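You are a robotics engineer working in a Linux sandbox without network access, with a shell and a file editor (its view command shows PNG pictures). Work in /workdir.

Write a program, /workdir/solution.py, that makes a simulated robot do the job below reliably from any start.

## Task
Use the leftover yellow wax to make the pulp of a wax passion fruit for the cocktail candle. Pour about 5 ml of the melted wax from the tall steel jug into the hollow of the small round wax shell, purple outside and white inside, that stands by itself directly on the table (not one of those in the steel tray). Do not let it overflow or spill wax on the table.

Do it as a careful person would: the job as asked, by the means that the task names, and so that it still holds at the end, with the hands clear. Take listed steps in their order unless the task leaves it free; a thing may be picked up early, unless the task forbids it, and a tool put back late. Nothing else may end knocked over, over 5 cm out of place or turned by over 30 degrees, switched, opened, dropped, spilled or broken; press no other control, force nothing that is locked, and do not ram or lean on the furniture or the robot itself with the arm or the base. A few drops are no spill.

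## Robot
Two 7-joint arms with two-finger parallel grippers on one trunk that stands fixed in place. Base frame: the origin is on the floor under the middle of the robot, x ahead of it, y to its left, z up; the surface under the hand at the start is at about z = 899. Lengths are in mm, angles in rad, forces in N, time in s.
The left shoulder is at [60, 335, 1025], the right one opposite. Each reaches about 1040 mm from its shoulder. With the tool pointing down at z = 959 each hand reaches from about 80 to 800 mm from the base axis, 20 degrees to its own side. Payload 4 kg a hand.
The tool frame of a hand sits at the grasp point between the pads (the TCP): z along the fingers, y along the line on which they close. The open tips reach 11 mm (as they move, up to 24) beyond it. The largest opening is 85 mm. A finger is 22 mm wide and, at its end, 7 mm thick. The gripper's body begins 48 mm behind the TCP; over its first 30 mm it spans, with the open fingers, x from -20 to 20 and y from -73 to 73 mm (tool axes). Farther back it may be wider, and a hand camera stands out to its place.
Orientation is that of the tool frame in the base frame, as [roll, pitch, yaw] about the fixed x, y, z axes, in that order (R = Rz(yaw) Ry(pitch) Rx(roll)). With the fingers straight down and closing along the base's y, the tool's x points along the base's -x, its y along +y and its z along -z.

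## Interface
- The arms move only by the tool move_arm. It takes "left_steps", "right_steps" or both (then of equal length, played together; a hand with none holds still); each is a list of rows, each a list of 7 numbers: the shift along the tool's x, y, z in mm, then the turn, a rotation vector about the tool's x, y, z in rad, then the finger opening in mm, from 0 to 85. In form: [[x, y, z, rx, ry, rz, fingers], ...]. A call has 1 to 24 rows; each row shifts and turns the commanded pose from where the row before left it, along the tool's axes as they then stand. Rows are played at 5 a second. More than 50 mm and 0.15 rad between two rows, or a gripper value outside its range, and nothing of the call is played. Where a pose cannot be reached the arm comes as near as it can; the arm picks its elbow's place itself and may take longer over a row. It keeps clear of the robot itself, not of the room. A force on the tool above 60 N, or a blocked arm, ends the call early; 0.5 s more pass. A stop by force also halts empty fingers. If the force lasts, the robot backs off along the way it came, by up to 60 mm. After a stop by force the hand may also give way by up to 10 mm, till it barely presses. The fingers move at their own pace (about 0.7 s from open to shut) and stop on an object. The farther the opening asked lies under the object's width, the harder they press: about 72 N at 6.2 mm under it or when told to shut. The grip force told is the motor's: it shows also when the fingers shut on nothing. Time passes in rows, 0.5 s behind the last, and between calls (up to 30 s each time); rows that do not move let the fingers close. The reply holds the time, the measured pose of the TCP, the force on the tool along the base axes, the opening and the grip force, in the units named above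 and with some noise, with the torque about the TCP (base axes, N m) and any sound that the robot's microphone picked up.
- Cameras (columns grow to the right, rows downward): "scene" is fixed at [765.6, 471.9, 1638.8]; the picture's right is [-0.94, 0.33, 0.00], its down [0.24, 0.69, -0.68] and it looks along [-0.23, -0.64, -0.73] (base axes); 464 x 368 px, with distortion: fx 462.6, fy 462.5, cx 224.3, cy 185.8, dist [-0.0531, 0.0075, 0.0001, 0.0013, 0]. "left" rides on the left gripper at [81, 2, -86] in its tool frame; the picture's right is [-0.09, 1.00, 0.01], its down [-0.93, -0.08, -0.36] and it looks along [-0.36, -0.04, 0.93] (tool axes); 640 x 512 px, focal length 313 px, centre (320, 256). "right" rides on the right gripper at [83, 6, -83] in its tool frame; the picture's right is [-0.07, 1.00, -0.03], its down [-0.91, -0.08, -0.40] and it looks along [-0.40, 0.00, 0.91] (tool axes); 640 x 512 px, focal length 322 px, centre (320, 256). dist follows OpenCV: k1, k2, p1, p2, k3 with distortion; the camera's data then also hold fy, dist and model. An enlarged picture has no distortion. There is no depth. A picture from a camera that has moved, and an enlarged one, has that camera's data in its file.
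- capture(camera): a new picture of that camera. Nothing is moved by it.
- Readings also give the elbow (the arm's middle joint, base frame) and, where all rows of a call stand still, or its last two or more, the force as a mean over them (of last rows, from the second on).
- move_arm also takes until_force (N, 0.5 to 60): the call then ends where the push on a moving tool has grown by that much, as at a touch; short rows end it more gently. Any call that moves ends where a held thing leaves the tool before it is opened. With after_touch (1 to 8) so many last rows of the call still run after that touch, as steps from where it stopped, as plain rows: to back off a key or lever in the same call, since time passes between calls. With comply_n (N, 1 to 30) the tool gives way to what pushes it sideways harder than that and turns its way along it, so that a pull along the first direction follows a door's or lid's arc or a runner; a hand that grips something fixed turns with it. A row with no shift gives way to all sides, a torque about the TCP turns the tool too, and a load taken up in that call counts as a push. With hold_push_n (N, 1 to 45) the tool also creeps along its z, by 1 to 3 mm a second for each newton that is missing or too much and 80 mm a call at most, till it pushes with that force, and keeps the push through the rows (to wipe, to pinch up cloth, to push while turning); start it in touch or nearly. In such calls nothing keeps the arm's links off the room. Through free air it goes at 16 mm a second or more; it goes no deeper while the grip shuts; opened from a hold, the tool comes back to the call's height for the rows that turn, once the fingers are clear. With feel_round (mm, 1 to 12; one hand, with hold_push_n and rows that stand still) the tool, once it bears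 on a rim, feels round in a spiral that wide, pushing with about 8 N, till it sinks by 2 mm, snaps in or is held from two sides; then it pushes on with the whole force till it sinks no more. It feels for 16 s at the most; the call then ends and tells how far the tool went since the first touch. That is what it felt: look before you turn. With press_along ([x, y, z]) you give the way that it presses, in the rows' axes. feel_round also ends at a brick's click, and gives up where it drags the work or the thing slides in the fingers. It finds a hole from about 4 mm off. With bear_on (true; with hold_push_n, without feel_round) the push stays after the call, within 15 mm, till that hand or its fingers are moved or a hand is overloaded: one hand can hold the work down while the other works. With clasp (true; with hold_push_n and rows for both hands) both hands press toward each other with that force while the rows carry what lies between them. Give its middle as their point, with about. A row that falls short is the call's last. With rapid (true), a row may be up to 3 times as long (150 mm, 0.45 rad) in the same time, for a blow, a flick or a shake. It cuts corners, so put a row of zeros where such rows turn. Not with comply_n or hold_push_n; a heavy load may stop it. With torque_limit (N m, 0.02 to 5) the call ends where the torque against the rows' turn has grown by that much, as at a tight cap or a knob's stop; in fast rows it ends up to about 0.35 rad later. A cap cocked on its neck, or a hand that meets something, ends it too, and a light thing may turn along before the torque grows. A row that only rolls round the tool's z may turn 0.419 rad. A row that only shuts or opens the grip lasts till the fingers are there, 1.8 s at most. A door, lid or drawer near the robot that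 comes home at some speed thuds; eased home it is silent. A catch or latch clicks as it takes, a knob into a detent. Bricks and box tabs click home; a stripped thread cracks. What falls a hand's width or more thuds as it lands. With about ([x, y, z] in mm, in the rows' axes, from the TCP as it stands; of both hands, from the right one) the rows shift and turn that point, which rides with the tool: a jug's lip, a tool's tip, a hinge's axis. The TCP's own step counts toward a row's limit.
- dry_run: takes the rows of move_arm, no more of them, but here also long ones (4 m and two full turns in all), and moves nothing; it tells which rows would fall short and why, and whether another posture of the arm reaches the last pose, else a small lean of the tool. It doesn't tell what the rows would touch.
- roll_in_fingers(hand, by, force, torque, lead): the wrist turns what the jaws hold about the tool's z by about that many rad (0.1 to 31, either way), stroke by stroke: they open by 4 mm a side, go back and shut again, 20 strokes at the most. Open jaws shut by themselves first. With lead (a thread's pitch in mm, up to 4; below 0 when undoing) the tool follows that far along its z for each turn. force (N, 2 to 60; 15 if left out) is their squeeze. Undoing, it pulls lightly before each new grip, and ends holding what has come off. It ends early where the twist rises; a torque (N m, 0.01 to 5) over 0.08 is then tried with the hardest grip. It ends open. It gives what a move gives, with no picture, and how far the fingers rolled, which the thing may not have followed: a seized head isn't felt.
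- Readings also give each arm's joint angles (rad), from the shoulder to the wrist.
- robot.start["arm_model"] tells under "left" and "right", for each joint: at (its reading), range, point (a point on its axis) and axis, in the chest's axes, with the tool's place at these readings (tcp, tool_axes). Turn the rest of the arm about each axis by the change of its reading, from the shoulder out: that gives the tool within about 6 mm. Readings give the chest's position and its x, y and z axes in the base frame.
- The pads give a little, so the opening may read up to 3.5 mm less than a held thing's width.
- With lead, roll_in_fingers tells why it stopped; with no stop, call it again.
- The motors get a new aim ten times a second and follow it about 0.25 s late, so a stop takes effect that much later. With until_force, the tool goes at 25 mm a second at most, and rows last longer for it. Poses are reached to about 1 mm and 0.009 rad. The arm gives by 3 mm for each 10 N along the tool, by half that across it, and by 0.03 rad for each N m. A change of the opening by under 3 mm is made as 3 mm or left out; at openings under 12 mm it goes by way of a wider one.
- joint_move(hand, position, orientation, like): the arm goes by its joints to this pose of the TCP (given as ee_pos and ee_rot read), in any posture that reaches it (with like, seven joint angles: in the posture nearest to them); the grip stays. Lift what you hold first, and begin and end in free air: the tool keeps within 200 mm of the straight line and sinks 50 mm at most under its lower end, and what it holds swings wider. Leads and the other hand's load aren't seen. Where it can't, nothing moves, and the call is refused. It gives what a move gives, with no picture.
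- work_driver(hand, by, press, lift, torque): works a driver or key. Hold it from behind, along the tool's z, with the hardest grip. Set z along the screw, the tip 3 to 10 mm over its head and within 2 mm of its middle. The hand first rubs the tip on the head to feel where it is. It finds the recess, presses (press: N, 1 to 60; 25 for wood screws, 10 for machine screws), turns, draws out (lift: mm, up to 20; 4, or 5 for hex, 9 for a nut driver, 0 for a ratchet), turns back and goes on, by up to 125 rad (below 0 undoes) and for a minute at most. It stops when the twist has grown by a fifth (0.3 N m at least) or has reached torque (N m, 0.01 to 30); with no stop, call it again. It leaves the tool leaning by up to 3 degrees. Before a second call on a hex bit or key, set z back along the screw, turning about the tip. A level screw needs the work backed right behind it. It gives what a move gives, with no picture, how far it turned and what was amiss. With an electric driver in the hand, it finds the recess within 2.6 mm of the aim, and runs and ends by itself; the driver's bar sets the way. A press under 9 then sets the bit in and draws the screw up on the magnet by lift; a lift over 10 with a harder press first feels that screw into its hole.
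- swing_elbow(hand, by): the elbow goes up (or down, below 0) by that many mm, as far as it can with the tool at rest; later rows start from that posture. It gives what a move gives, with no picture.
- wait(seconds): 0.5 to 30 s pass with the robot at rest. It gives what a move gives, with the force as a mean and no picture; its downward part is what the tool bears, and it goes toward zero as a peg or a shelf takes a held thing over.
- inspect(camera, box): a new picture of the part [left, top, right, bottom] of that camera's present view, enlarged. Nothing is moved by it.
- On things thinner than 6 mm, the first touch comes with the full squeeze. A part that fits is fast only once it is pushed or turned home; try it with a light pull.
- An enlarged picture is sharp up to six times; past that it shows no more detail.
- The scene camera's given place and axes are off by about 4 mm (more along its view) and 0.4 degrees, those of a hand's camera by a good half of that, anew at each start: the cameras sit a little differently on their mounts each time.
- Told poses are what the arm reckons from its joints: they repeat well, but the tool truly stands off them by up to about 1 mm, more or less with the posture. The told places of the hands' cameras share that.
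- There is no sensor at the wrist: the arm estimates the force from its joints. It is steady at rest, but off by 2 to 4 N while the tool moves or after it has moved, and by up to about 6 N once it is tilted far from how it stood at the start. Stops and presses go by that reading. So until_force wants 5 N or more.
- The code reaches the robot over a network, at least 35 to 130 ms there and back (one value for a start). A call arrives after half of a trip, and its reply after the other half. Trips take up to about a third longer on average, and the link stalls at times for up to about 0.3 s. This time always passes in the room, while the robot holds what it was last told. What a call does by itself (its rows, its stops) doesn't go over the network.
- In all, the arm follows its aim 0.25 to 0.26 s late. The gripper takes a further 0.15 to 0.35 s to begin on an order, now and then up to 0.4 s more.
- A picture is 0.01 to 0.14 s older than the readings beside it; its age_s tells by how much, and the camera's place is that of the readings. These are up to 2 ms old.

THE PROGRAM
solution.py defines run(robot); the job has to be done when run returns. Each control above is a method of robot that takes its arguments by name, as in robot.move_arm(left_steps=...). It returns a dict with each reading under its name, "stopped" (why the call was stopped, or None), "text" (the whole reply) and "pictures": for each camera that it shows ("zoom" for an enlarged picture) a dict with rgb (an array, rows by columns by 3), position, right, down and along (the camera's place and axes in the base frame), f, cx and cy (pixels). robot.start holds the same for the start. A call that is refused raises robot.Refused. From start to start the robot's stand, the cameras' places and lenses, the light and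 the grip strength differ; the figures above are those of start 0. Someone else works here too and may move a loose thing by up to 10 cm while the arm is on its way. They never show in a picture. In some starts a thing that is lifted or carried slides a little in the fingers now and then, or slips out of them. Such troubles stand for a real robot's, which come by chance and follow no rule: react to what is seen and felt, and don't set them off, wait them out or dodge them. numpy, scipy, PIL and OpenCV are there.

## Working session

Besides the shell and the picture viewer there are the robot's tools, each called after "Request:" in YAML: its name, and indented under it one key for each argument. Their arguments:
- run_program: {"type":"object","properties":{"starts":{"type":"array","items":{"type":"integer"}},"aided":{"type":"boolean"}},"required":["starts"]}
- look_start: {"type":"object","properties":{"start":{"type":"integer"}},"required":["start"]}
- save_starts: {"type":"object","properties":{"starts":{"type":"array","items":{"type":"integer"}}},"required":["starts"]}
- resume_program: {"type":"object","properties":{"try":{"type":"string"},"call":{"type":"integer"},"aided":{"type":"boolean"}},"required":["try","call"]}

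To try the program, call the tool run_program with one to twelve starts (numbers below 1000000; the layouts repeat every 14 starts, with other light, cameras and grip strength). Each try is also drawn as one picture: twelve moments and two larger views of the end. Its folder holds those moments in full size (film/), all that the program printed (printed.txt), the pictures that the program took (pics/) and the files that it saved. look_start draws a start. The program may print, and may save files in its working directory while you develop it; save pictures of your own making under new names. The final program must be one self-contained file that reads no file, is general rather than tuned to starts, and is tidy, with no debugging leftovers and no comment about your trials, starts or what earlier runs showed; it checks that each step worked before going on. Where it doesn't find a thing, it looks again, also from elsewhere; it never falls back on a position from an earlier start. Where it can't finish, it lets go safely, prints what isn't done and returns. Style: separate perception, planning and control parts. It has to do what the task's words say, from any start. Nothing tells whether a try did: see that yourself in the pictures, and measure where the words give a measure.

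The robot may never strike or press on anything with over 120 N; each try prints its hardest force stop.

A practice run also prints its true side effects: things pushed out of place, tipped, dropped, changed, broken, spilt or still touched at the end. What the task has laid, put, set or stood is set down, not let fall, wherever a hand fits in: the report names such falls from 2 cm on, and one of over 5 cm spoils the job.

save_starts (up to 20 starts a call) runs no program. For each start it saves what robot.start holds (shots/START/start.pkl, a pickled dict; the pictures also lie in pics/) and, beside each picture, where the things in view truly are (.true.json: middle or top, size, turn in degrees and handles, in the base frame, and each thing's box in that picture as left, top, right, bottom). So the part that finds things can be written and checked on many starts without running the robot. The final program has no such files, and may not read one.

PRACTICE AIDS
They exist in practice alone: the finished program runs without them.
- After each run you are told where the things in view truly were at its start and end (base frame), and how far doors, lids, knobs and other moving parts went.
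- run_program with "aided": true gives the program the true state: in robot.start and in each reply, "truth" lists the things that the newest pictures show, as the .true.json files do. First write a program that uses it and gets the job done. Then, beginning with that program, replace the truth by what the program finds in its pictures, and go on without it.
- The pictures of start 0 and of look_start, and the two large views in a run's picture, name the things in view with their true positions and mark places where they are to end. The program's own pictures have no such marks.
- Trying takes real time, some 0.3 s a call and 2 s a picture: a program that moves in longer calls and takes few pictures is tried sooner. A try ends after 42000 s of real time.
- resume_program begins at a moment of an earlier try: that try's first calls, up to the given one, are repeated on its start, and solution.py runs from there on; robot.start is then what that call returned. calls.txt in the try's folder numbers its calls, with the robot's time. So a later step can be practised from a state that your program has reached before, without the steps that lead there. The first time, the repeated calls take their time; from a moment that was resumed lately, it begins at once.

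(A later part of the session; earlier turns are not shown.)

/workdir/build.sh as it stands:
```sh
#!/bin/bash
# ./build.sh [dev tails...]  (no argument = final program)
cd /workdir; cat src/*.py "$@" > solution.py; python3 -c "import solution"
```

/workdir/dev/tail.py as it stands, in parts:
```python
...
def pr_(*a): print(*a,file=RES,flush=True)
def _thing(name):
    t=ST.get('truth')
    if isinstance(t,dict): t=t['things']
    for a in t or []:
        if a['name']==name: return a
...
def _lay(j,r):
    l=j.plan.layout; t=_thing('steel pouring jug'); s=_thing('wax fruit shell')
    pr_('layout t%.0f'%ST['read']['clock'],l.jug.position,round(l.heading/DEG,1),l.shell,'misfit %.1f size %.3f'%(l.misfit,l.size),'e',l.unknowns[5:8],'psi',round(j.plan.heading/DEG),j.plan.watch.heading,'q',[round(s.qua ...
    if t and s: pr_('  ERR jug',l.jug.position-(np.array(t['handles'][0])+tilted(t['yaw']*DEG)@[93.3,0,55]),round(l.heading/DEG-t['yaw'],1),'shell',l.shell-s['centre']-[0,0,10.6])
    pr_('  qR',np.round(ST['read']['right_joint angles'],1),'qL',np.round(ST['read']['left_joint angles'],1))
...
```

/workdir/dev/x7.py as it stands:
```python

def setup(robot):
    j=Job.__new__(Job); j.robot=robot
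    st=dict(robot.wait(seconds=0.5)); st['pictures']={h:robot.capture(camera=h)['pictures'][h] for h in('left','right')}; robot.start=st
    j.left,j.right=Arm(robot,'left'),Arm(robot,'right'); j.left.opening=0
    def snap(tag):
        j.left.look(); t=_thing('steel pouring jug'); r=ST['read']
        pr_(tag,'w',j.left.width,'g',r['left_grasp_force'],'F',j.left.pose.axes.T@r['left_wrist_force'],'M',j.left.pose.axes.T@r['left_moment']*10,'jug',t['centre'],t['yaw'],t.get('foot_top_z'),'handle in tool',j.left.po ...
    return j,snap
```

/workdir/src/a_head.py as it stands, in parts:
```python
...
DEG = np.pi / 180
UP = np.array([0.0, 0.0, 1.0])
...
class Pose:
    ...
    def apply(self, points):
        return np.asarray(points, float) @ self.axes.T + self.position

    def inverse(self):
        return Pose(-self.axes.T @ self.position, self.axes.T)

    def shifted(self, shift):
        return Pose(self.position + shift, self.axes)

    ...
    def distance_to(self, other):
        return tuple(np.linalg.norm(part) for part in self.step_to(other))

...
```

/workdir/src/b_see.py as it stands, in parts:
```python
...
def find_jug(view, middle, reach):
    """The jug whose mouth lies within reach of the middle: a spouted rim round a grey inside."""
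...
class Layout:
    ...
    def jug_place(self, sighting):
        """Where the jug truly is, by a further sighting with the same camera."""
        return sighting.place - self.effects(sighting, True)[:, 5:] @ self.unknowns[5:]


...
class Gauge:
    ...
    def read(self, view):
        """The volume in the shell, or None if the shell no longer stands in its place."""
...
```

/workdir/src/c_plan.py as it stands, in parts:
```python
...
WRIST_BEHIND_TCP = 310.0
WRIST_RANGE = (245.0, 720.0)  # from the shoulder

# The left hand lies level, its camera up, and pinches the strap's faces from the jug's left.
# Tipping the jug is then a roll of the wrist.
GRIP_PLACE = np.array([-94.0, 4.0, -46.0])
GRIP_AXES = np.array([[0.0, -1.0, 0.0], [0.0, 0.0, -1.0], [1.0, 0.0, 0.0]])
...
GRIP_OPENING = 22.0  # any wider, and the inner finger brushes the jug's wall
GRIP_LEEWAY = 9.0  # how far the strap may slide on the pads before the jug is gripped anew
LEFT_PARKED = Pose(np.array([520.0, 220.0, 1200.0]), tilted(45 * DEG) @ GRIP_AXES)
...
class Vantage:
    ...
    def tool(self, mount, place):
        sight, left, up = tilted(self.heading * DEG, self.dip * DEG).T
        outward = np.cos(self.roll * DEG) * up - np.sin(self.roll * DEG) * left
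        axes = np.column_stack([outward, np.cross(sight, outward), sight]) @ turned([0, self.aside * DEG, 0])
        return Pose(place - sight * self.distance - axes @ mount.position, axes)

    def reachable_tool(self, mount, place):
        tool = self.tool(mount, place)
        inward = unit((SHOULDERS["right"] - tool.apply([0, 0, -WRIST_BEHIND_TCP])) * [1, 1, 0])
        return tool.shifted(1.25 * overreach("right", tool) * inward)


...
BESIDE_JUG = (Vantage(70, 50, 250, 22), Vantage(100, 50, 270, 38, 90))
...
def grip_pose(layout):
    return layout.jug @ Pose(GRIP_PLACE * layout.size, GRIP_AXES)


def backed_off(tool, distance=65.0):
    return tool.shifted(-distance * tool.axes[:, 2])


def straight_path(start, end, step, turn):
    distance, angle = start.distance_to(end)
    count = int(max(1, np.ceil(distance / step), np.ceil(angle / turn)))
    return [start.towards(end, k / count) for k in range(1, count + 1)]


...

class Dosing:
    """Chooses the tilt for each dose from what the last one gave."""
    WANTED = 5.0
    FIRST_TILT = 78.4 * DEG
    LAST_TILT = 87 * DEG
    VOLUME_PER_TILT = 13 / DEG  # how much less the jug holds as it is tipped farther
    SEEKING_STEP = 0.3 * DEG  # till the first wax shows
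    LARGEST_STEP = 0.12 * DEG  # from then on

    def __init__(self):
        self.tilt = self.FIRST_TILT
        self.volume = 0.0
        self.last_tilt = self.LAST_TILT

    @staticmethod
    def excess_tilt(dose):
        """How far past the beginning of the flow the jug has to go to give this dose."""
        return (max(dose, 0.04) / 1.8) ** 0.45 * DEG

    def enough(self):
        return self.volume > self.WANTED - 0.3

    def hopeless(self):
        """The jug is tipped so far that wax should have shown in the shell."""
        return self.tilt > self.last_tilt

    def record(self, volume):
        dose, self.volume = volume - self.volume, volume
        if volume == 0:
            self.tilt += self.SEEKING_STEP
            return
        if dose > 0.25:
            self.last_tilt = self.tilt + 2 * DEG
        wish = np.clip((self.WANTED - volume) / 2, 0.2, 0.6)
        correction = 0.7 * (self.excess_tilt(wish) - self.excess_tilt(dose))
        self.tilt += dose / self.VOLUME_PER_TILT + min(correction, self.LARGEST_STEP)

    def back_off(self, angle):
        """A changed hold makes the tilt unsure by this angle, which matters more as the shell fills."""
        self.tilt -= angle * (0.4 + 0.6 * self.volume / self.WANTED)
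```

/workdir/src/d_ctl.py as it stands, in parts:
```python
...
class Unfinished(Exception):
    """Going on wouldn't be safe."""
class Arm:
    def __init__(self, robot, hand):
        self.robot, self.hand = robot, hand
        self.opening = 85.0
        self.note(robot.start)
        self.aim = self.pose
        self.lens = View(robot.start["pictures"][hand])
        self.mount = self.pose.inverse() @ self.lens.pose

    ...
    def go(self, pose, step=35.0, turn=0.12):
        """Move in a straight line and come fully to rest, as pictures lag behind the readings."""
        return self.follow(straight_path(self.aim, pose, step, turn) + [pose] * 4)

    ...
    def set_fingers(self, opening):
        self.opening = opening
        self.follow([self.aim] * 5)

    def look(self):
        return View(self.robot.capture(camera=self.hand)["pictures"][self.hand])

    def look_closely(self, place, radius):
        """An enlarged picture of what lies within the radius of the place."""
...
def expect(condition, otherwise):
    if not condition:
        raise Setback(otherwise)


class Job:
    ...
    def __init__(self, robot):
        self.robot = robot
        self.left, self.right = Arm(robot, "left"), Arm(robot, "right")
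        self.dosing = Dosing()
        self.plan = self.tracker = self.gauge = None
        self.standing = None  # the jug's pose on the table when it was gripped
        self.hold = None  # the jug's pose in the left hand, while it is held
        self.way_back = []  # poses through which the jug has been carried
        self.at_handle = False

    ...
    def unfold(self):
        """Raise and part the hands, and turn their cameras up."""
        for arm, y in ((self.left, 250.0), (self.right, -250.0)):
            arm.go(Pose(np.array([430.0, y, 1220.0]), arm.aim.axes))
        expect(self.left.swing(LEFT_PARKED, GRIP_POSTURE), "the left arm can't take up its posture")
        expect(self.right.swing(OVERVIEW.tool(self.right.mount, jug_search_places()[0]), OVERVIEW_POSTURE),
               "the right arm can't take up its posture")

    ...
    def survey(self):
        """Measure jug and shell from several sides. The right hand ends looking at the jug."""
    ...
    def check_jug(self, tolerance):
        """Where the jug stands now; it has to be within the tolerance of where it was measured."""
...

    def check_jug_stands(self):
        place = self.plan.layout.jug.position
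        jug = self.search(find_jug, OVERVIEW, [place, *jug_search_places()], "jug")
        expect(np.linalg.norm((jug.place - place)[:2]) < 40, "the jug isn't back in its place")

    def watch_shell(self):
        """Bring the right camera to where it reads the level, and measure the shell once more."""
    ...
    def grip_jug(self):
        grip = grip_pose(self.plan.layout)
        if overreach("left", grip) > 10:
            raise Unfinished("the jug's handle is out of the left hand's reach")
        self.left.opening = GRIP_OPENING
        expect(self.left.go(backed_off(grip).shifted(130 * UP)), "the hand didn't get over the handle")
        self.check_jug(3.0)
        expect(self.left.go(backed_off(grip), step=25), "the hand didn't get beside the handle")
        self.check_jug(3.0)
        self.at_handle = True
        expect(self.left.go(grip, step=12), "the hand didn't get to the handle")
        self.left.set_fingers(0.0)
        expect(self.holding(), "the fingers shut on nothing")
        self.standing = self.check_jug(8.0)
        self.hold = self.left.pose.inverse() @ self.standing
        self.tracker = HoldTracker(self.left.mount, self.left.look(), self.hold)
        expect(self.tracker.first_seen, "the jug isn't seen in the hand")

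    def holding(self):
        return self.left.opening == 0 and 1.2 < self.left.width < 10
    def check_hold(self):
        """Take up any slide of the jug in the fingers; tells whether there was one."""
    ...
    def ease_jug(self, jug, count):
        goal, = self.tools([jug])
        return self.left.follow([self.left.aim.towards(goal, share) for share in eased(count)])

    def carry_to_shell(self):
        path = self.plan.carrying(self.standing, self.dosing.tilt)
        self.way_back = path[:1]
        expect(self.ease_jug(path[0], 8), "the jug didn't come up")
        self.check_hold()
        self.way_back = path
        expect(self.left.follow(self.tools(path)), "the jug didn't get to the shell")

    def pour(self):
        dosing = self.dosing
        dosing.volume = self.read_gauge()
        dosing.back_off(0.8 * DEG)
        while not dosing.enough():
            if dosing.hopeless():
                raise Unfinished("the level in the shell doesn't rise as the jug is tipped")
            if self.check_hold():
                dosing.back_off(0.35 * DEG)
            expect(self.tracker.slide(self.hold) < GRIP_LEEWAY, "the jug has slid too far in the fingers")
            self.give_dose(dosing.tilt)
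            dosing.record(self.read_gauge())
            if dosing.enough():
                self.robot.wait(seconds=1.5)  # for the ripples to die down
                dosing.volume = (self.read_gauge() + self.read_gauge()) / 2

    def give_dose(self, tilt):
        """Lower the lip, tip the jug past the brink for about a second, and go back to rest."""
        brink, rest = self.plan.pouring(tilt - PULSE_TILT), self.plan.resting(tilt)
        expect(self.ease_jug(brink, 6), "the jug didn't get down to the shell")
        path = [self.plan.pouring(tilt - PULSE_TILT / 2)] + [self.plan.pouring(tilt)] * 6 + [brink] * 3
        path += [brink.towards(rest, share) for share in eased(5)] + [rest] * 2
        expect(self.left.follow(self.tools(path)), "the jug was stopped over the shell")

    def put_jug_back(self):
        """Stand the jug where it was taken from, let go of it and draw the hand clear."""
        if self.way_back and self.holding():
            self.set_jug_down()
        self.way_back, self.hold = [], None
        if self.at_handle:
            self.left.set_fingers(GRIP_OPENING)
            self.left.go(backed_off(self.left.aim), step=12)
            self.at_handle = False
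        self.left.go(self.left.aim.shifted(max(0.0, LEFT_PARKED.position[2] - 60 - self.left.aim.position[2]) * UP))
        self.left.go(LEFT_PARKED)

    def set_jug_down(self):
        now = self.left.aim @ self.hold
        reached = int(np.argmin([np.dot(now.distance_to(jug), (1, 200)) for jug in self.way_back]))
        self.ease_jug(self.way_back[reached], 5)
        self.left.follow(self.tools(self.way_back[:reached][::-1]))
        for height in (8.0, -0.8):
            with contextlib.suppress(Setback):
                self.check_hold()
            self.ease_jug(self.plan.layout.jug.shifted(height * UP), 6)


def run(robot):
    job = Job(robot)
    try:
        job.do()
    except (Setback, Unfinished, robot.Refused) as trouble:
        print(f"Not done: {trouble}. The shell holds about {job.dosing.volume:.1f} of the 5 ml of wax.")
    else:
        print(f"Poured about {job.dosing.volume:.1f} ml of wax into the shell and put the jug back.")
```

```bash
cd /workdir && python3 - <<'EOF'
p='src/c_plan.py'; s=open(p).read()
old=s[s.index('class Dosing:'):]
new='''class Dosing:
    """Chooses the tilt for each dose from what the last one gave."""
    WANTED = 5.0
    FIRST_TILT = 79 * DEG
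    LAST_TILT = 87 * DEG
    VOLUME_PER_TILT = 13 / DEG  # how much less the jug holds as it is tipped farther
    SEEKING_STEP = 0.25 * DEG  # till the first wax shows
    LARGEST_STEP = 0.12 * DEG  # from then on

    def __init__(self):
        self.volume = 0.0
        self.likely_tilt = self.FIRST_TILT
        self.last_tilt = self.LAST_TILT
        self.caution = 0.0

    @property
    def tilt(self):
        return self.likely_tilt - self.caution

    @staticmethod
    def excess_tilt(dose):
        """How far past the beginning of the flow the jug has to go to give this dose."""
        return (max(dose, 0.04) / 1.8) ** 0.45 * DEG

    def enough(self):
        return self.volume > self.WANTED - 0.3

    def hopeless(self):
        """The jug is tipped so far that wax should have shown in the shell."""
        return self.tilt > self.last_tilt

    def doubt(self, angle):
        """A changed hold makes the tilt unsure by this angle, so the next doses stay short of it."""
        self.caution = max(self.caution, angle)

    def record(self, volume):
        dose, self.volume = volume - self.volume, volume
        if dose > 0.25:
            self.likely_tilt, self.caution = self.tilt, 0.0
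            self.last_tilt = self.tilt + 2 * DEG
        self.caution = max(0.0, self.caution - 0.1 * DEG)
        wish = np.clip((self.WANTED - volume) / 2, 0.2, 0.6)
        step = min(0.7 * (self.excess_tilt(wish) - self.excess_tilt(dose)), self.LARGEST_STEP)
        self.likely_tilt += dose / self.VOLUME_PER_TILT + (step if volume else self.SEEKING_STEP)


'''
s=s.replace(old,new)
s=s.replace("GRIP_PLACE = np.array([-94.0, 4.0, -46.0])","GRIP_PLACE = np.array([-94.0, 5.0, -46.0])")
s=s.replace("GRIP_LEEWAY = 9.0","GRIP_LEEWAY = 13.0")
s=s.replace('''def straight_path(''','''def release_steps(tool):
    """Openings and poses that open the hand wide while its inner finger stays clear of strap and wall.

    Only wide open is that finger's linkage slim enough to be sure to leave the handle's loop.
    """
    sideways = tool.axes[:, 1]
    steps = [(opening, tool.shifted((opening - GRIP_OPENING) / 2 * sideways))
             for opening in np.linspace(GRIP_OPENING, WIDE_OPEN, 7).tolist()]
    return steps + [(WIDE_OPEN, steps[-1][1].shifted(-3 * sideways))]


def straight_path(''')
s=s.replace("WRIST_RANGE = (245.0, 720.0)  # from the shoulder\n","WRIST_RANGE = (245.0, 720.0)  # from the shoulder\nWIDE_OPEN = 85.0\n")
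open(p,'w').write(s)

p='src/d_ctl.py'; s=open(p).read()
s=s.replace("self.opening = 85.0","self.opening = WIDE_OPEN")
s=s.replace("        dosing.back_off(0.8 * DEG)\n","")
s=s.replace("dosing.back_off(0.35 * DEG)","dosing.doubt(0.35 * DEG)")
s=s.replace('''        expect(self.tracker.first_seen, "the jug isn't seen in the hand")
''','''        expect(self.tracker.first_seen, "the jug isn't seen in the hand")
        self.dosing.doubt(0.9 * DEG)
''')
s=s.replace('''            self.left.set_fingers(GRIP_OPENING)
            self.left.go(backed_off(self.left.aim), step=12)
            self.at_handle = False
''','''            self.let_go()
''')
s=s.replace('''

def run(robot):''','''
    def let_go(self):
        for self.left.opening, pose in release_steps(self.left.aim):
            self.left.go(pose)
        at_handle = self.left.aim
        self.left.go(backed_off(at_handle), step=12)
        if self.jug_is_shifted_by(self.left.aim.position - at_handle.position):
            self.left.go(at_handle, step=12)
            raise Unfinished("the jug stands on the table, but the open hand is caught in its handle")
        self.at_handle = False


def run(robot):''')
s=s.replace('''        for self.left.opening, pose in release_steps(self.left.aim):
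''','''        for opening, pose in release_steps(self.left.aim):
            self.left.opening = opening
''')
s=s.replace('''    def check_jug_stands(self):''','''    def jug_is_shifted_by(self, shift):
        layout = self.plan.layout
        self.right.go(BESIDE_JUG[-1].reachable_tool(self.right.mount, layout.jug.position))
        place = layout.jug.position + shift
        jug = find_jug(self.right.look_closely(place, 105), place, 30)
        return bool(jug) and np.linalg.norm((layout.jug_place(jug) - place)[:2]) < 30

    def check_jug_stands(self):''')
open(p,'w').write(s)
EOF
cat > dev/x9.py <<'EOF'

# provoke the jam by gripping deep and high, then test the release
def _do(self):
    global GRIP_PLACE
    self.unfold()
    def st(tag):
        self.left.look(); t=_thing('steel pouring jug')
        if t: pr_('>>',tag,'w',self.left.width,t['centre'],t['yaw'],t['foot_top_z'],self.left.pose.inverse().apply(t['handles'][0]))
    g=Arm.go
    for y,z in ((-10,-43),(-13,-43),(-16,-44),(-20,-43),(-13,-40),(-13,-47)):
        try:
            self.survey()
            GRIP_PLACE=np.array([-94.,5,z]); grip=grip_pose(self.plan.layout); L=self.left
            L.opening=22; L.go(backed_off(grip).shifted(130*UP)); L.go(backed_off(grip),step=25); L.go(grip,step=12); self.at_handle=True
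            L.set_fingers(7); L.go(backed_off(grip,y-5),step=4); L.set_fingers(0); st('grip %d %d'%(y,z))
            a=L.aim; L.go(a.shifted(15*UP),step=4); L.go(a,step=4)
            L.set_fingers(22); st('  22')
            self.put_jug_back()
            t=_thing('steel pouring jug'); pr_('>>   free',t['centre'],t['yaw'],t['foot_top_z'])
        except Setback as e: pr_('>>',e)
Job.do=_do
EOF
./build.sh dev/tail.py dev/x9.py
```

```text
(no output)
```

Request:
run_program:
  starts: [201,203]
  aided: true

```text
start 201: the program ran to its end; ended at 408 s after 226 calls; force stops 0; side effects: none; picture: runs/029_start201/film.png
truly, at the start (base frame, mm): steel pouring jug middle [741.0, -45.0, 973.0], turned 38.0 degrees; wax fruit shell middle [833.0, 37.0, 906.0], turned -75.0 degrees; waxy teaspoon middle [683.0, -198.0, 902.0], turned 28.0 degrees
truly, at the end (base frame, mm): steel pouring jug middle [755.0, -28.0, 973.0], turned 41.0 degrees; wax fruit shell middle [833.0, 37.0, 906.0], turned -75.0 degrees; waxy teaspoon middle [683.0, -198.0, 902.0], turned 28.0 degrees; garland stem middle [984.0, -137.0, 921.0], turned to 0.1 degrees (shut 0.0, open 70.0); garland stem middle [985.0, -65.0, 926.0], turned to 0.0 degrees (shut 0.0, open 70.0); garland stem middle [988.0, -217.0, 926.0], turned to -0.0 degrees (shut 0.0, open 70.0); cardboard wick holder middle [925.0, 173.0, 1062.0], turned -51.0 degrees; silk flower garland middle [971.0, 11.0, 921.0], turned -88.0 degrees; garland stem middle [980.0, -284.0, 921.0], turned to 0.6 degrees (shut 0.0, open 70.0); cocktail glass candle middle [924.0, 171.0, 998.0], turned -51.0 degrees; garland stem middle [977.0, 91.0, 925.0], turned to 0.0 degrees (shut 0.0, open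 70.0); garland stem middle [996.0, -372.0, 928.0], turned to -0.0 degrees (shut 0.0, open 70.0); kitchen scale middle [631.0, 492.0, 905.0], turned -85.0 degrees; garland stem middle [967.0, 175.0, 922.0], turned to 0.4 degrees (shut 0.0, open 70.0)
truly, parts that move: kitchen scale tare button slides from 0 (shut) to 2 (open) mm: -0 at the start, -0 to -0 on the way, -0 at the end; garland stem turns from 0 (shut) to 70 (open) degrees: 0 at the start, 0 to 0 on the way, 0 at the end; garland stem turns from 0 (shut) to 70 (open) degrees: 0.1 at the start, 0.1 to 0.1 on the way, 0.1 at the end; garland stem turns from 0 (shut) to 70 (open) degrees: 0 at the start, 0 to 0 on the way, 0 at the end; garland stem turns from 0 (shut) to 70 (open) degrees: -0 at the start, -0 to -0 on the way, -0 at the end; garland stem turns from 0 (shut) to 70 (open) degrees: 0.4 at the start, 0.4 to 0.4 on the way, 0.4 at the end; garland stem turns from 0 (shut) to 70 (open) degrees: 0.6 at the start, 0.6 to 0.6 on the way, 0.6 at the end; garland stem turns from 0 (shut) to 70 (open) degrees: 0 at the start, 0 to 0 on the way, 0 at the end
Poured about 0.0 ml of wax into the shell and put the jug back.

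start 203: the program ran to its end; ended at 416 s after 226 calls; force stops 0; side effects: none; picture: runs/029_start203/film.png
truly, at the start (base frame, mm): steel pouring jug middle [675.0, -77.0, 975.0], turned 19.0 degrees; wax fruit shell middle [769.0, -6.0, 908.0], turned -95.0 degrees; kitchen scale tare button middle [514.0, 412.0, 917.0], slid to -0.0 (shut 0.0, open 2.0)
truly, at the end (base frame, mm): steel pouring jug middle [685.0, -81.0, 975.0], turned 16.0 degrees; wax fruit shell middle [769.0, -6.0, 908.0], turned -95.0 degrees; waxy teaspoon middle [632.0, -291.0, 905.0], turned -36.0 degrees; garland stem middle [911.0, -186.0, 924.0], turned to 0.1 degrees (shut 0.0, open 70.0); cardboard wick holder middle [813.0, 104.0, 1064.0], turned -135.0 degrees; garland stem middle [917.0, -113.0, 929.0], turned to 0.0 degrees (shut 0.0, open 70.0); garland stem middle [911.0, -268.0, 929.0], turned to 0.0 degrees (shut 0.0, open 70.0); cocktail glass candle middle [811.0, 105.0, 1001.0], turned -135.0 degrees; kitchen scale tare button middle [514.0, 412.0, 917.0], slid to -0.0 (shut 0.0, open 2.0); garland stem middle [899.0, -336.0, 924.0], turned to 0.6 degrees (shut 0.0, open 70.0); silk flower garland middle [906.0, -34.0, 924.0], turned -91.0 degrees; kitchen scale middle [606.0, 457.0, 907.0], turned -97.0 degrees; garland stem middle [916.0, 47.0, 927.0], turned to 0.0 degrees (shut 0.0, open 70.0); garland stem middle [911.0, -427.0, 931.0], turned to 0.0 degrees (shut 0.0, open 70.0); garland stem middle [911.0, 134.0, 924.0], turned to 0.5 degrees (shut 0.0, open 70.0)
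truly, parts that move: kitchen scale tare button slides from 0 (shut) to 2 (open) mm: -0 at the start, -0 to -0 on the way, -0 at the end; garland stem turns from 0 (shut) to 70 (open) degrees: 0 at the start, 0 to 0 on the way, 0 at the end; garland stem turns from 0 (shut) to 70 (open) degrees: 0.1 at the start, 0.1 to 0.1 on the way, 0.1 at the end; garland stem turns from 0 (shut) to 70 (open) degrees: 0 at the start, 0 to 0 on the way, 0 at the end; garland stem turns from 0 (shut) to 70 (open) degrees: 0 at the start, 0 to 0 on the way, 0 at the end; garland stem turns from 0 (shut) to 70 (open) degrees: 0.5 at the start, 0.5 to 0.5 on the way, 0.5 at the end; garland stem turns from 0 (shut) to 70 (open) degrees: 0.6 at the start, 0.6 to 0.6 on the way, 0.6 at the end; garland stem turns from 0 (shut) to 70 (open) degrees: 0 at the start, 0 to 0 on the way, 0 at the end
Poured about 0.0 ml of wax into the shell and put the jug back.
```

```bash
cd /workdir && grep -h -e '^>>' -e EXC runs/029*/res.txt | cut -c1-140
```

```text
>> grip -10 -43 w 2.9 [741.0, -44.0, 974.0] 39.0 [895.0, 1053.0] [-12.3  -1.2 -12.3]
>>   22 w 22.1 [742.0, -43.0, 973.0] 37.0 [896.0, 1051.0] [-12.6  -2.4 -14.2]
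>>   free [742.0, -43.0, 973.0] 37.0 [896.0, 1051.0]
>> grip -13 -43 w 3.9 [742.0, -42.0, 975.0] 38.0 [896.0, 1054.0] [-12.5  -0.6 -17. ]
>>   22 w 22.1 [744.0, -40.0, 973.0] 36.0 [896.0, 1051.0] [-12.7  -4.2 -18.3]
>>   free [743.0, -41.0, 973.0] 36.0 [896.0, 1051.0]
>> grip -16 -44 w 3.6 [745.0, -41.0, 974.0] 36.0 [895.0, 1052.0] [-11.6  -1.1 -18.2]
>>   22 w 22.1 [750.0, -33.0, 973.0] 39.0 [896.0, 1051.0] [-11.2  -9.8 -18.9]
>>   free [747.0, -36.0, 973.0] 39.0 [896.0, 1051.0]
>> grip -20 -43 w 3.6 [750.0, -38.0, 973.0] 39.0 [895.0, 1051.0] [-12.   -0.7 -19.7]
>>   22 w 22.1 [753.0, -30.0, 973.0] 42.0 [896.0, 1051.0] [-12.4  -8.2 -19. ]
>>   free [751.0, -32.0, 973.0] 43.0 [896.0, 1051.0]
>> grip -13 -40 w 3.9 [752.0, -30.0, 978.0] 43.0 [895.0, 1060.0] [-14.4  -0.6 -14.8]
>>   22 w 22.1 [754.0, -30.0, 973.0] 42.0 [896.0, 1051.0] [-14.2  -3.  -16.6]
>>   free [753.0, -30.0, 973.0] 42.0 [896.0, 1051.0]
>> grip -13 -47 w 2.9 [753.0, -30.0, 973.0] 42.0 [896.0, 1051.0] [ -7.8  -0.5 -15.7]
>>   22 w 22.1 [755.0, -28.0, 973.0] 41.0 [896.0, 1051.0] [ -7.8  -3.5 -18.4]
>>   free [755.0, -28.0, 973.0] 41.0 [896.0, 1051.0]
>> grip -10 -43 w 4.0 [674.0, -77.0, 976.0] 20.0 [897.0, 1054.0] [-14.7   0.  -11.3]
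>>   22 w 22.1 [675.0, -76.0, 975.0] 20.0 [898.0, 1053.0] [-14.1  -1.9 -10.9]
>>   free [675.0, -76.0, 975.0] 20.0 [898.0, 1053.0]
>> grip -13 -43 w 3.6 [674.0, -76.0, 975.0] 20.0 [897.0, 1054.0] [-14.3  -0.8 -13.9]
>>   22 w 22.1 [678.0, -75.0, 975.0] 20.0 [898.0, 1053.0] [-14.   -3.1 -14. ]
>>   free [678.0, -75.0, 975.0] 20.0 [898.0, 1053.0]
>> grip -16 -44 w 4.0 [677.0, -75.0, 976.0] 20.0 [897.0, 1054.0] [-14.6  -0.5 -17.3]
>>   22 w 22.1 [680.0, -74.0, 975.0] 18.0 [898.0, 1053.0] [-13.2  -4.3 -19.9]
>>   free [679.0, -74.0, 975.0] 18.0 [898.0, 1053.0]
>> grip -20 -43 w 4.8 [680.0, -77.0, 976.0] 17.0 [898.0, 1054.0] [-13.9  -0.5 -19.8]
>>   22 w 22.1 [684.0, -76.0, 975.0] 15.0 [898.0, 1053.0] [-13.7  -5.4 -22.2]
>>   free [682.0, -76.0, 975.0] 16.0 [898.0, 1053.0]
>> grip -13 -40 w 5.5 [683.0, -81.0, 977.0] 17.0 [897.0, 1058.0] [-17.4   0.4  -9.5]
>>   22 w 22.1 [683.0, -81.0, 975.0] 17.0 [898.0, 1053.0] [-17.4   0.   -8.1]
>>   free [683.0, -81.0, 975.0] 17.0 [898.0, 1053.0]
>> grip -13 -47 w 2.4 [683.0, -81.0, 975.0] 17.0 [898.0, 1053.0] [-11.1  -0.7 -14.1]
>>   22 w 22.1 [685.0, -81.0, 975.0] 16.0 [898.0, 1053.0] [-10.2  -3.2 -15.5]
>>   free [685.0, -81.0, 975.0] 16.0 [898.0, 1053.0]
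```

```bash
cd /workdir && cat > dev/x8.py <<'EOF'
def _run(robot):
    j,snap=setup(robot)
    for w,p in release_steps(j.left.aim):
        j.left.opening=w; j.left.go(p); snap('wide')
    j.left.go(backed_off(j.left.aim),step=12); snap('back')
EOF
./build.sh dev/tail.py dev/x7.py dev/x8.py
```

```text
(no output)
```

Request:
resume_program:
  try: "024_start202"
  call: 88
  aided: true

```text
start 202: the program ran to its end; ended at 172 s after 21 calls; force stops 0; side effects: none; picture: runs/030_start202/film.png
truly, at the start (base frame, mm): steel pouring jug middle [725.0, -168.0, 968.0], turned 38.0 degrees; wax fruit shell middle [818.0, -89.0, 901.0], turned -78.0 degrees; waxy teaspoon middle [574.0, -309.0, 897.0], turned -53.0 degrees; kitchen scale tare button middle [599.0, 364.0, 910.0], slid to -0.0 (shut 0.0, open 2.0)
truly, at the end (base frame, mm): steel pouring jug middle [720.0, -150.0, 968.0], turned 41.0 degrees; wax fruit shell middle [818.0, -89.0, 901.0], turned -78.0 degrees; garland stem middle [944.0, -268.0, 916.0], turned to 0.1 degrees (shut 0.0, open 70.0); garland stem middle [939.0, -349.0, 921.0], turned to 0.0 degrees (shut 0.0, open 70.0); garland stem middle [953.0, -196.0, 922.0], turned to 0.0 degrees (shut 0.0, open 70.0); waxy teaspoon middle [574.0, -309.0, 897.0], turned -53.0 degrees; garland stem middle [924.0, -416.0, 916.0], turned to 0.6 degrees (shut 0.0, open 70.0); silk flower garland middle [947.0, -118.0, 916.0], turned -94.0 degrees; garland stem middle [930.0, -505.0, 923.0], turned to 0.0 degrees (shut 0.0, open 70.0); garland stem middle [961.0, -38.0, 920.0], turned to 0.0 degrees (shut 0.0, open 70.0); cocktail glass candle middle [873.0, 29.0, 993.0], turned -48.0 degrees; cardboard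 wick holder middle [874.0, 31.0, 1057.0], turned -48.0 degrees; garland stem middle [927.0, -584.0, 916.0], turned to -0.0 degrees (shut 0.0, open 70.0); garland stem middle [960.0, 47.0, 917.0], turned to 0.4 degrees (shut 0.0, open 70.0); dial thermometer middle [777.0, -713.0, 997.0], turned -115.0 degrees; garland stem middle [977.0, 131.0, 916.0], turned to 0.0 degrees (shut 0.0, open 70.0)
truly, parts that move: kitchen scale tare button slides from 0 (shut) to 2 (open) mm: -0 at the start, -0 to -0 on the way, -0 at the end; garland stem turns from 0 (shut) to 70 (open) degrees: 0.1 at the start, 0.1 to 0.1 on the way, 0.1 at the end; garland stem turns from 0 (shut) to 70 (open) degrees: 0 at the start, 0 to 0 on the way, 0 at the end; garland stem turns from 0 (shut) to 70 (open) degrees: 0 at the start, 0 to 0 on the way, 0 at the end; garland stem turns from 0 (shut) to 70 (open) degrees: 0.6 at the start, 0.6 to 0.6 on the way, 0.6 at the end; garland stem turns from 0 (shut) to 70 (open) degrees: 0 at the start, 0 to 0 on the way, 0 at the end; garland stem turns from 0 (shut) to 70 (open) degrees: 0 at the start, 0 to 0 on the way, 0 at the end; garland stem turns from 0 (shut) to 70 (open) degrees: -0 at the start, -0 to -0 on the way, -0 at the end
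```

Request:
resume_program:
  try: "024_start200"
  call: 88
  aided: true

```text
start 200: the program ran to its end; ended at 184 s after 21 calls; force stops 0; side effects: none; picture: runs/031_start200/film.png
truly, at the start (base frame, mm): steel pouring jug middle [666.0, -97.0, 985.0], turned 29.0 degrees; wax fruit shell middle [783.0, -7.0, 918.0], turned -94.0 degrees; waxy teaspoon middle [513.0, -222.0, 913.0], turned 16.0 degrees
truly, at the end (base frame, mm): steel pouring jug middle [670.0, -91.0, 985.0], turned 30.0 degrees; wax fruit shell middle [783.0, -7.0, 918.0], turned -94.0 degrees; garland stem middle [902.0, -195.0, 932.0], turned to 0.1 degrees (shut 0.0, open 70.0); garland stem middle [897.0, -273.0, 937.0], turned to -0.0 degrees (shut 0.0, open 70.0); waxy teaspoon middle [513.0, -222.0, 913.0], turned 16.0 degrees; garland stem middle [911.0, -124.0, 937.0], turned to -0.0 degrees (shut 0.0, open 70.0); garland stem middle [882.0, -339.0, 932.0], turned to 0.6 degrees (shut 0.0, open 70.0); silk flower garland middle [905.0, -48.0, 932.0], turned -94.0 degrees; garland stem middle [888.0, -426.0, 939.0], turned to -0.0 degrees (shut 0.0, open 70.0); garland stem middle [919.0, 30.0, 936.0], turned to 0.0 degrees (shut 0.0, open 70.0); garland stem middle [884.0, -503.0, 932.0], turned to -0.0 degrees (shut 0.0, open 70.0); cocktail glass candle middle [794.0, 134.0, 1010.0], turned -112.0 degrees; cardboard wick holder middle [797.0, 134.0, 1073.0], turned -112.0 degrees; garland stem middle [918.0, 114.0, 933.0], turned to 0.4 degrees (shut 0.0, open 70.0); garland stem middle [935.0, 195.0, 932.0], turned to 0.0 degrees (shut 0.0, open 70.0)
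truly, parts that move: garland stem turns from 0 (shut) to 70 (open) degrees: 0.1 at the start, 0.1 to 0.1 on the way, 0.1 at the end; garland stem turns from 0 (shut) to 70 (open) degrees: -0 at the start, -0 to -0 on the way, -0 at the end; garland stem turns from 0 (shut) to 70 (open) degrees: -0 at the start, -0 to -0 on the way, -0 at the end; garland stem turns from 0 (shut) to 70 (open) degrees: 0.6 at the start, 0.6 to 0.6 on the way, 0.6 at the end; garland stem turns from 0 (shut) to 70 (open) degrees: -0 at the start, -0 to -0 on the way, -0 at the end; garland stem turns from 0 (shut) to 70 (open) degrees: 0 at the start, 0 to 0 on the way, 0 at the end; garland stem turns from 0 (shut) to 70 (open) degrees: -0 at the start, -0 to -0 on the way, -0 at the end; garland stem turns from 0 (shut) to 70 (open) degrees: 0.4 at the start, 0.4 to 0.4 on the way, 0.4 at the end
```

```bash
cd /workdir && cat runs/030*/res.txt runs/031*/res.txt | sed 's/ M \[[^]]*\]//' | cut -c1-200
```

```text
wide w 22.0 g 0.5 F [-0.6  1.  -0.8] jug [731.0, -159.0, 969.0] 38.0 [890.0, 1048.0] handle in tool [-10.8 -10.3  -9.8]
wide w 32.7 g 0.2 F [-0.9  0.8 -0.8] jug [731.0, -158.0, 969.0] 38.0 [890.0, 1048.0] handle in tool [-10.6 -16.2  -9.8]
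wide w 42.9 g 0.3 F [-1.3  0.  -0. ] jug [730.0, -157.0, 969.0] 38.0 [890.0, 1048.0] handle in tool [-10.7 -21.5 -11.6]
wide w 54.0 g 0.1 F [-0.4  1.  -1.9] jug [729.0, -156.0, 969.0] 38.0 [890.0, 1048.0] handle in tool [-10.8 -26.1 -13.6]
wide w 63.8 g 0.1 F [-1.2  0.3 -0.5] jug [727.0, -154.0, 969.0] 38.0 [890.0, 1048.0] handle in tool [-10.7 -31.3 -15.1]
wide w 74.9 g 0.0 F [-0.8  0.8 -1.4] jug [725.0, -151.0, 969.0] 39.0 [890.0, 1047.0] handle in tool [-10.8 -36.4 -18.3]
wide w 84.7 g 0.0 F [ 1.1  0.1 -1.6] jug [720.0, -150.0, 968.0] 41.0 [890.0, 1046.0] handle in tool [-13.2 -39.  -19.9]
wide w 84.7 g 0.0 F [ 1.6  1.  -1.3] jug [720.0, -150.0, 968.0] 41.0 [890.0, 1046.0] handle in tool [-13.  -36.1 -19.8]
back w 84.7 g 0.0 F [ 2.5  0.2 -1. ] jug [720.0, -150.0, 968.0] 41.0 [890.0, 1046.0] handle in tool [-13.3 -35.9  44.9]
wide w 22.0 g 0.0 F [ 1.2  0.5 -1.6] jug [674.0, -89.0, 985.0] 31.0 [906.0, 1064.0] handle in tool [-11.9 -11.6 -12.2]
wide w 32.8 g 0.1 F [ 1.1 -1.6 -0.1] jug [674.0, -89.0, 985.0] 31.0 [907.0, 1063.0] handle in tool [-11.6 -16.2 -13.4]
wide w 42.9 g 0.9 F [ 0.  -0.9  0.7] jug [674.0, -89.0, 985.0] 30.0 [907.0, 1063.0] handle in tool [ -9.3 -20.8 -13.2]
wide w 53.9 g 0.0 F [-1.5 -2.1 -0.6] jug [670.0, -91.0, 985.0] 30.0 [907.0, 1062.0] handle in tool [-10.5 -22.7 -13.8]
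wide w 64.1 g 0.1 F [-1.  -2.  -0.7] jug [670.0, -91.0, 985.0] 30.0 [907.0, 1062.0] handle in tool [ -9.9 -27.9 -13.1]
wide w 74.8 g 0.1 F [-3.2 -2.1  0.5] jug [670.0, -91.0, 985.0] 30.0 [907.0, 1062.0] handle in tool [-10.  -33.4 -13.8]
wide w 84.7 g 0.0 F [-2.2 -1.3  0.2] jug [670.0, -91.0, 985.0] 30.0 [907.0, 1062.0] handle in tool [-10.4 -37.8 -13.6]
wide w 84.7 g 0.0 F [-1.8 -0.6  0.4] jug [670.0, -91.0, 985.0] 30.0 [907.0, 1062.0] handle in tool [ -9.7 -35.5 -13.6]
back w 84.7 g 0.2 F [-2.4 -0.2 -1.8] jug [670.0, -91.0, 985.0] 30.0 [907.0, 1062.0] handle in tool [ -9.7 -35.9  51.6]
```

```bash
cd /workdir; python3 - <<'EOF'
p='src/d_ctl.py'; s=open(p).read()
s=s.replace('''        self.standing = None  # the jug's pose on the table when it was gripped
''','''        self.standing = None  # the jug's pose on the table when it was gripped
        self.home = None  # where it is to be set down
''')
s=s.replace('''        self.standing = self.check_jug(8.0)
''','''        self.standing = self.check_jug(8.0)
        if self.home is None or self.home.distance_to(self.standing)[0] > 30:
            self.home = self.plan.layout.jug
''')
s=s.replace("self.ease_jug(self.plan.layout.jug.shifted(height * UP), 6)","self.ease_jug(self.home.shifted(height * UP), 6)")
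s=s.replace('''        layout = self.plan.layout
        self.right.go(BESIDE_JUG[-1].reachable_tool(self.right.mount, layout.jug.position))
        place = layout.jug.position + shift
        jug = find_jug(self.right.look_closely(place, 105), place, 30)
        return bool(jug) and np.linalg.norm((layout.jug_place(jug) - place)[:2]) < 30
''','''        self.right.go(BESIDE_JUG[-1].reachable_tool(self.right.mount, self.plan.layout.jug.position))
        jug = find_jug(self.right.look_closely(place, 105), place, 30)
        return bool(jug) and np.linalg.norm((self.plan.layout.jug_place(jug) - place)[:2]) < 30
''').replace("def jug_is_shifted_by(self, shift):","def jug_is_at(self, place):")
s=s.replace('''        for opening, pose in release_steps(self.left.aim):''','''        jug = self.left.aim @ self.hold if self.hold else self.plan.layout.jug
        for opening, pose in release_steps(self.left.aim):''')
s=s.replace("self.jug_is_shifted_by(self.left.aim.position - at_handle.position)","self.jug_is_at(jug.position + self.left.aim.position - at_handle.position)")
s=s.replace('''        self.way_back, self.hold = [], None
        if self.at_handle:
            self.let_go()
''','''        if self.at_handle:
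            self.let_go()
        self.way_back, self.hold, self.at_handle = [], None, False
''').replace('''caught in its handle")
        self.at_handle = False
''','''caught in its handle")
''')
s=s.replace('''        place = self.plan.layout.jug.position
        jug = self.search''','''        place = self.home.position
        jug = self.search''')
open(p,'w').write(s)
EOF
cat > dev/x9.py <<'EOF'

# provoke the jam by gripping deep, carrying and tilting, then test the release
def _do(self):
    global GRIP_PLACE
    self.unfold(); L=self.left
    def h():
        L.look(); t=_thing('steel pouring jug')
        return L.pose.inverse().apply(t['handles'][0]) if t else np.full(3,np.nan)
    def steps(tool,_f=release_steps):
        out=['hold',h(),'w',L.width,'g',ST['read']['left_grasp_force'],'gaps']
        for w,p in _f(tool):
            yield w,p
            out.append('%.0f'%(h()[1]+L.width/2))
        pr_('>>',*out)
    globals()['release_steps']=steps
    for y,z in ((-4,-44),(-6,-46),(-6,-44),(-8,-44),(-8,-46),(-5,-45),(-10,-44),(-7,-45)):
        try:
            GRIP_PLACE=np.array([-94.,y,z])
            self.survey(); self.grip_jug(); self.watch_shell(); self.dosing.likely_tilt=76*DEG; self.carry_to_shell(); self.check_hold()
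            self.give_dose(76*DEG)
        except Setback as e: pr_('>>',e)
        self.put_jug_back()
Job.do=_do
EOF
./build.sh dev/tail.py dev/x9.py
```

```text
(no output)
```

Request:
run_program:
  starts: [200,202,204,205]
  aided: true

```text
start 200: the program ran to its end; ended at 245 s after 142 calls; force stops 0; side effects: pot tipped; cocktail candle was pushed out of place; pot is still touched; picture: runs/032_start200/film.png
truly, at the start (base frame, mm): steel pouring jug middle [666.0, -97.0, 985.0], turned 29.0 degrees; wax fruit shell middle [783.0, -7.0, 918.0], turned -94.0 degrees; waxy teaspoon middle [513.0, -222.0, 913.0], turned 16.0 degrees
truly, at the end (base frame, mm): steel pouring jug middle [553.0, 239.0, 1129.0], turned 27.0 degrees; wax fruit shell middle [783.0, -7.0, 918.0], turned -94.0 degrees; kitchen scale tare button middle [623.0, 364.0, 926.0], slid to -0.0 (shut 0.0, open 2.0); dial thermometer middle [738.0, -650.0, 1014.0], turned -97.0 degrees; trivet middle [570.0, -545.0, 916.0], turned -54.0 degrees; cardboard wick holder middle [847.0, 114.0, 1073.0], turned -105.0 degrees; waxy teaspoon middle [513.0, -222.0, 913.0], turned 16.0 degrees; cocktail glass candle middle [846.0, 113.0, 1010.0], turned -105.0 degrees; kitchen scale middle [650.0, 463.0, 916.0], turned -48.0 degrees; thermometer stand middle [736.0, -651.0, 937.0], turned -97.0 degrees; garland stem middle [888.0, -426.0, 939.0], turned to -0.0 degrees (shut 0.0, open 70.0); garland stem middle [882.0, -339.0, 932.0], turned to 0.6 degrees (shut 0.0, open 70.0)
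truly, parts that move: kitchen scale tare button slides from 0 (shut) to 2 (open) mm: -0 at the start, -0 to -0 on the way, -0 at the end; garland stem turns from 0 (shut) to 70 (open) degrees: -0 at the start, -0 to -0 on the way, -0 at the end; garland stem turns from 0 (shut) to 70 (open) degrees: 0.1 at the start, 0.1 to 0.1 on the way, 0.1 at the end; garland stem turns from 0 (shut) to 70 (open) degrees: 0 at the start, 0 to 0 on the way, 0 at the end; garland stem turns from 0 (shut) to 70 (open) degrees: -0 at the start, -0 to -0 on the way, -0 at the end; garland stem turns from 0 (shut) to 70 (open) degrees: 0.4 at the start, 0.4 to 0.4 on the way, 0.4 at the end; garland stem turns from 0 (shut) to 70 (open) degrees: 0.6 at the start, 0.6 to 0.6 on the way, 0.6 at the end; garland stem turns from 0 (shut) to 70 (open) degrees: 0 at the start, 0 to 0 on the way, 0 at the end
Poured about 0.0 ml of wax into the shell and put the jug back.

start 202: the program ran to its end; ended at 745 s after 476 calls; force stops 0; side effects: none; picture: runs/032_start202/film.png
truly, at the start (base frame, mm): steel pouring jug middle [725.0, -168.0, 968.0], turned 38.0 degrees; wax fruit shell middle [818.0, -89.0, 901.0], turned -78.0 degrees; waxy teaspoon middle [574.0, -309.0, 897.0], turned -53.0 degrees; kitchen scale tare button middle [599.0, 364.0, 910.0], slid to -0.0 (shut 0.0, open 2.0)
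truly, at the end (base frame, mm): steel pouring jug middle [725.0, -167.0, 968.0], turned 38.0 degrees; wax fruit shell middle [818.0, -89.0, 901.0], turned -78.0 degrees; garland stem middle [944.0, -268.0, 916.0], turned to 0.1 degrees (shut 0.0, open 70.0); garland stem middle [939.0, -349.0, 921.0], turned to 0.0 degrees (shut 0.0, open 70.0); waxy teaspoon middle [574.0, -309.0, 897.0], turned -53.0 degrees; garland stem middle [953.0, -196.0, 922.0], turned to 0.0 degrees (shut 0.0, open 70.0); cardboard wick holder middle [874.0, 31.0, 1057.0], turned -48.0 degrees; kitchen scale tare button middle [599.0, 364.0, 910.0], slid to -0.0 (shut 0.0, open 2.0); garland stem middle [924.0, -416.0, 916.0], turned to 0.6 degrees (shut 0.0, open 70.0); silk flower garland middle [947.0, -118.0, 916.0], turned -94.0 degrees; cocktail glass candle middle [873.0, 29.0, 993.0], turned -48.0 degrees; garland stem middle [961.0, -38.0, 920.0], turned to 0.0 degrees (shut 0.0, open 70.0); kitchen scale middle [690.0, 411.0, 899.0], turned -95.0 degrees; garland stem middle [930.0, -505.0, 923.0], turned to 0.0 degrees (shut 0.0, open 70.0); garland stem middle [960.0, 47.0, 917.0], turned to 0.4 degrees (shut 0.0, open 70.0); garland stem middle [927.0, -584.0, 916.0], turned to -0.0 degrees (shut 0.0, open 70.0)
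truly, parts that move: kitchen scale tare button slides from 0 (shut) to 2 (open) mm: -0 at the start, -0 to -0 on the way, -0 at the end; garland stem turns from 0 (shut) to 70 (open) degrees: 0 at the start, 0 to 0 on the way, 0 at the end; garland stem turns from 0 (shut) to 70 (open) degrees: 0.1 at the start, 0.1 to 0.1 on the way, 0.1 at the end; garland stem turns from 0 (shut) to 70 (open) degrees: 0 at the start, 0 to 0 on the way, 0 at the end; garland stem turns from 0 (shut) to 70 (open) degrees: 0 at the start, 0 to 0 on the way, 0 at the end; garland stem turns from 0 (shut) to 70 (open) degrees: 0.4 at the start, 0.4 to 0.4 on the way, 0.4 at the end; garland stem turns from 0 (shut) to 70 (open) degrees: 0.6 at the start, 0.6 to 0.6 on the way, 0.6 at the end; garland stem turns from 0 (shut) to 70 (open) degrees: 0 at the start, 0 to 0 on the way, 0 at the end
Poured about 0.0 ml of wax into the shell and put the jug back.

start 204: the program ran to its end; ended at 772 s after 472 calls; force stops 0; side effects: none; picture: runs/032_start204/film.png
truly, at the start (base frame, mm): steel pouring jug middle [697.0, -23.0, 984.0], turned 36.0 degrees; wax fruit shell middle [783.0, 78.0, 917.0], turned -106.0 degrees; waxy teaspoon middle [557.0, -214.0, 913.0], turned 1.0 degrees; cardboard wick holder middle [806.0, 215.0, 1073.0], turned -89.0 degrees; cocktail glass candle middle [804.0, 214.0, 1009.0], turned -89.0 degrees
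truly, at the end (base frame, mm): steel pouring jug middle [697.0, -20.0, 984.0], turned 37.0 degrees; wax fruit shell middle [783.0, 78.0, 917.0], turned -106.0 degrees; cardboard wick holder middle [806.0, 215.0, 1073.0], turned -89.0 degrees; garland stem middle [922.0, -112.0, 932.0], turned to 0.1 degrees (shut 0.0, open 70.0); garland stem middle [926.0, -40.0, 937.0], turned to 0.0 degrees (shut 0.0, open 70.0); garland stem middle [924.0, -193.0, 937.0], turned to 0.0 degrees (shut 0.0, open 70.0); waxy teaspoon middle [557.0, -214.0, 913.0], turned 1.0 degrees; cocktail glass candle middle [804.0, 214.0, 1009.0], turned -89.0 degrees; garland stem middle [913.0, -262.0, 932.0], turned to 0.6 degrees (shut 0.0, open 70.0); silk flower garland middle [914.0, 38.0, 932.0], turned -89.0 degrees; garland stem middle [922.0, 119.0, 935.0], turned to 0.0 degrees (shut 0.0, open 70.0); garland stem middle [927.0, -351.0, 939.0], turned to 0.0 degrees (shut 0.0, open 70.0); garland stem middle [914.0, 205.0, 933.0], turned to 0.4 degrees (shut 0.0, open 70.0)
truly, parts that move: garland stem turns from 0 (shut) to 70 (open) degrees: 0 at the start, 0 to 0 on the way, 0 at the end; garland stem turns from 0 (shut) to 70 (open) degrees: 0.1 at the start, 0.1 to 0.1 on the way, 0.1 at the end; garland stem turns from 0 (shut) to 70 (open) degrees: 0 at the start, 0 to 0 on the way, 0 at the end; garland stem turns from 0 (shut) to 70 (open) degrees: 0 at the start, 0 to 0 on the way, 0 at the end; garland stem turns from 0 (shut) to 70 (open) degrees: 0.4 at the start, 0.4 to 0.4 on the way, 0.4 at the end; garland stem turns from 0 (shut) to 70 (open) degrees: 0.6 at the start, 0.6 to 0.6 on the way, 0.6 at the end; garland stem turns from 0 (shut) to 70 (open) degrees: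 0 at the start, 0 to 0 on the way, 0 at the end; garland stem turns from 0 (shut) to 70 (open) degrees: -0.4 at the start, -0.4 to -0.4 on the way, -0.4 at the end
Poured about 0.0 ml of wax into the shell and put the jug back.

start 205: the program ran to its end; ended at 744 s after 476 calls; force stops 0; side effects: none; picture: runs/032_start205/film.png
truly, at the start (base frame, mm): steel pouring jug middle [689.0, -66.0, 976.0], turned 25.0 degrees; wax fruit shell middle [778.0, 11.0, 909.0], turned -108.0 degrees; waxy teaspoon middle [620.0, -216.0, 906.0], turned -5.0 degrees
truly, at the end (base frame, mm): steel pouring jug middle [691.0, -62.0, 976.0], turned 25.0 degrees; wax fruit shell middle [778.0, 11.0, 909.0], turned -108.0 degrees; waxy teaspoon middle [620.0, -216.0, 906.0], turned -5.0 degrees; garland stem middle [909.0, -178.0, 925.0], turned to 0.2 degrees (shut 0.0, open 70.0); garland stem middle [918.0, -104.0, 931.0], turned to 0.0 degrees (shut 0.0, open 70.0); garland stem middle [905.0, -261.0, 930.0], turned to 0.0 degrees (shut 0.0, open 70.0); silk flower garland middle [912.0, -24.0, 925.0], turned -94.0 degrees; cardboard wick holder middle [867.0, 145.0, 1065.0], turned -63.0 degrees; garland stem middle [889.0, -329.0, 925.0], turned to 0.6 degrees (shut 0.0, open 70.0); cocktail glass candle middle [866.0, 143.0, 1001.0], turned -63.0 degrees; garland stem middle [926.0, 58.0, 928.0], turned to 0.0 degrees (shut 0.0, open 70.0); garland stem middle [896.0, -421.0, 932.0], turned to 0.0 degrees (shut 0.0, open 70.0); kitchen scale middle [580.0, 506.0, 908.0], turned -85.0 degrees; garland stem middle [924.0, 146.0, 926.0], turned to 0.5 degrees (shut 0.0, open 70.0)
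truly, parts that move: kitchen scale tare button slides from 0 (shut) to 2 (open) mm: -0 at the start, -0 to -0 on the way, -0 at the end; garland stem turns from 0 (shut) to 70 (open) degrees: 0 at the start, 0 to 0 on the way, 0 at the end; garland stem turns from 0 (shut) to 70 (open) degrees: 0.2 at the start, 0.2 to 0.2 on the way, 0.2 at the end; garland stem turns from 0 (shut) to 70 (open) degrees: 0 at the start, 0 to 0 on the way, 0 at the end; garland stem turns from 0 (shut) to 70 (open) degrees: 0 at the start, 0 to 0 on the way, 0 at the end; garland stem turns from 0 (shut) to 70 (open) degrees: 0.5 at the start, 0.5 to 0.5 on the way, 0.5 at the end; garland stem turns from 0 (shut) to 70 (open) degrees: 0.6 at the start, 0.6 to 0.6 on the way, 0.6 at the end; garland stem turns from 0 (shut) to 70 (open) degrees: 0 at the start, 0 to 0 on the way, 0 at the end
Poured about 0.0 ml of wax into the shell and put the jug back.
```

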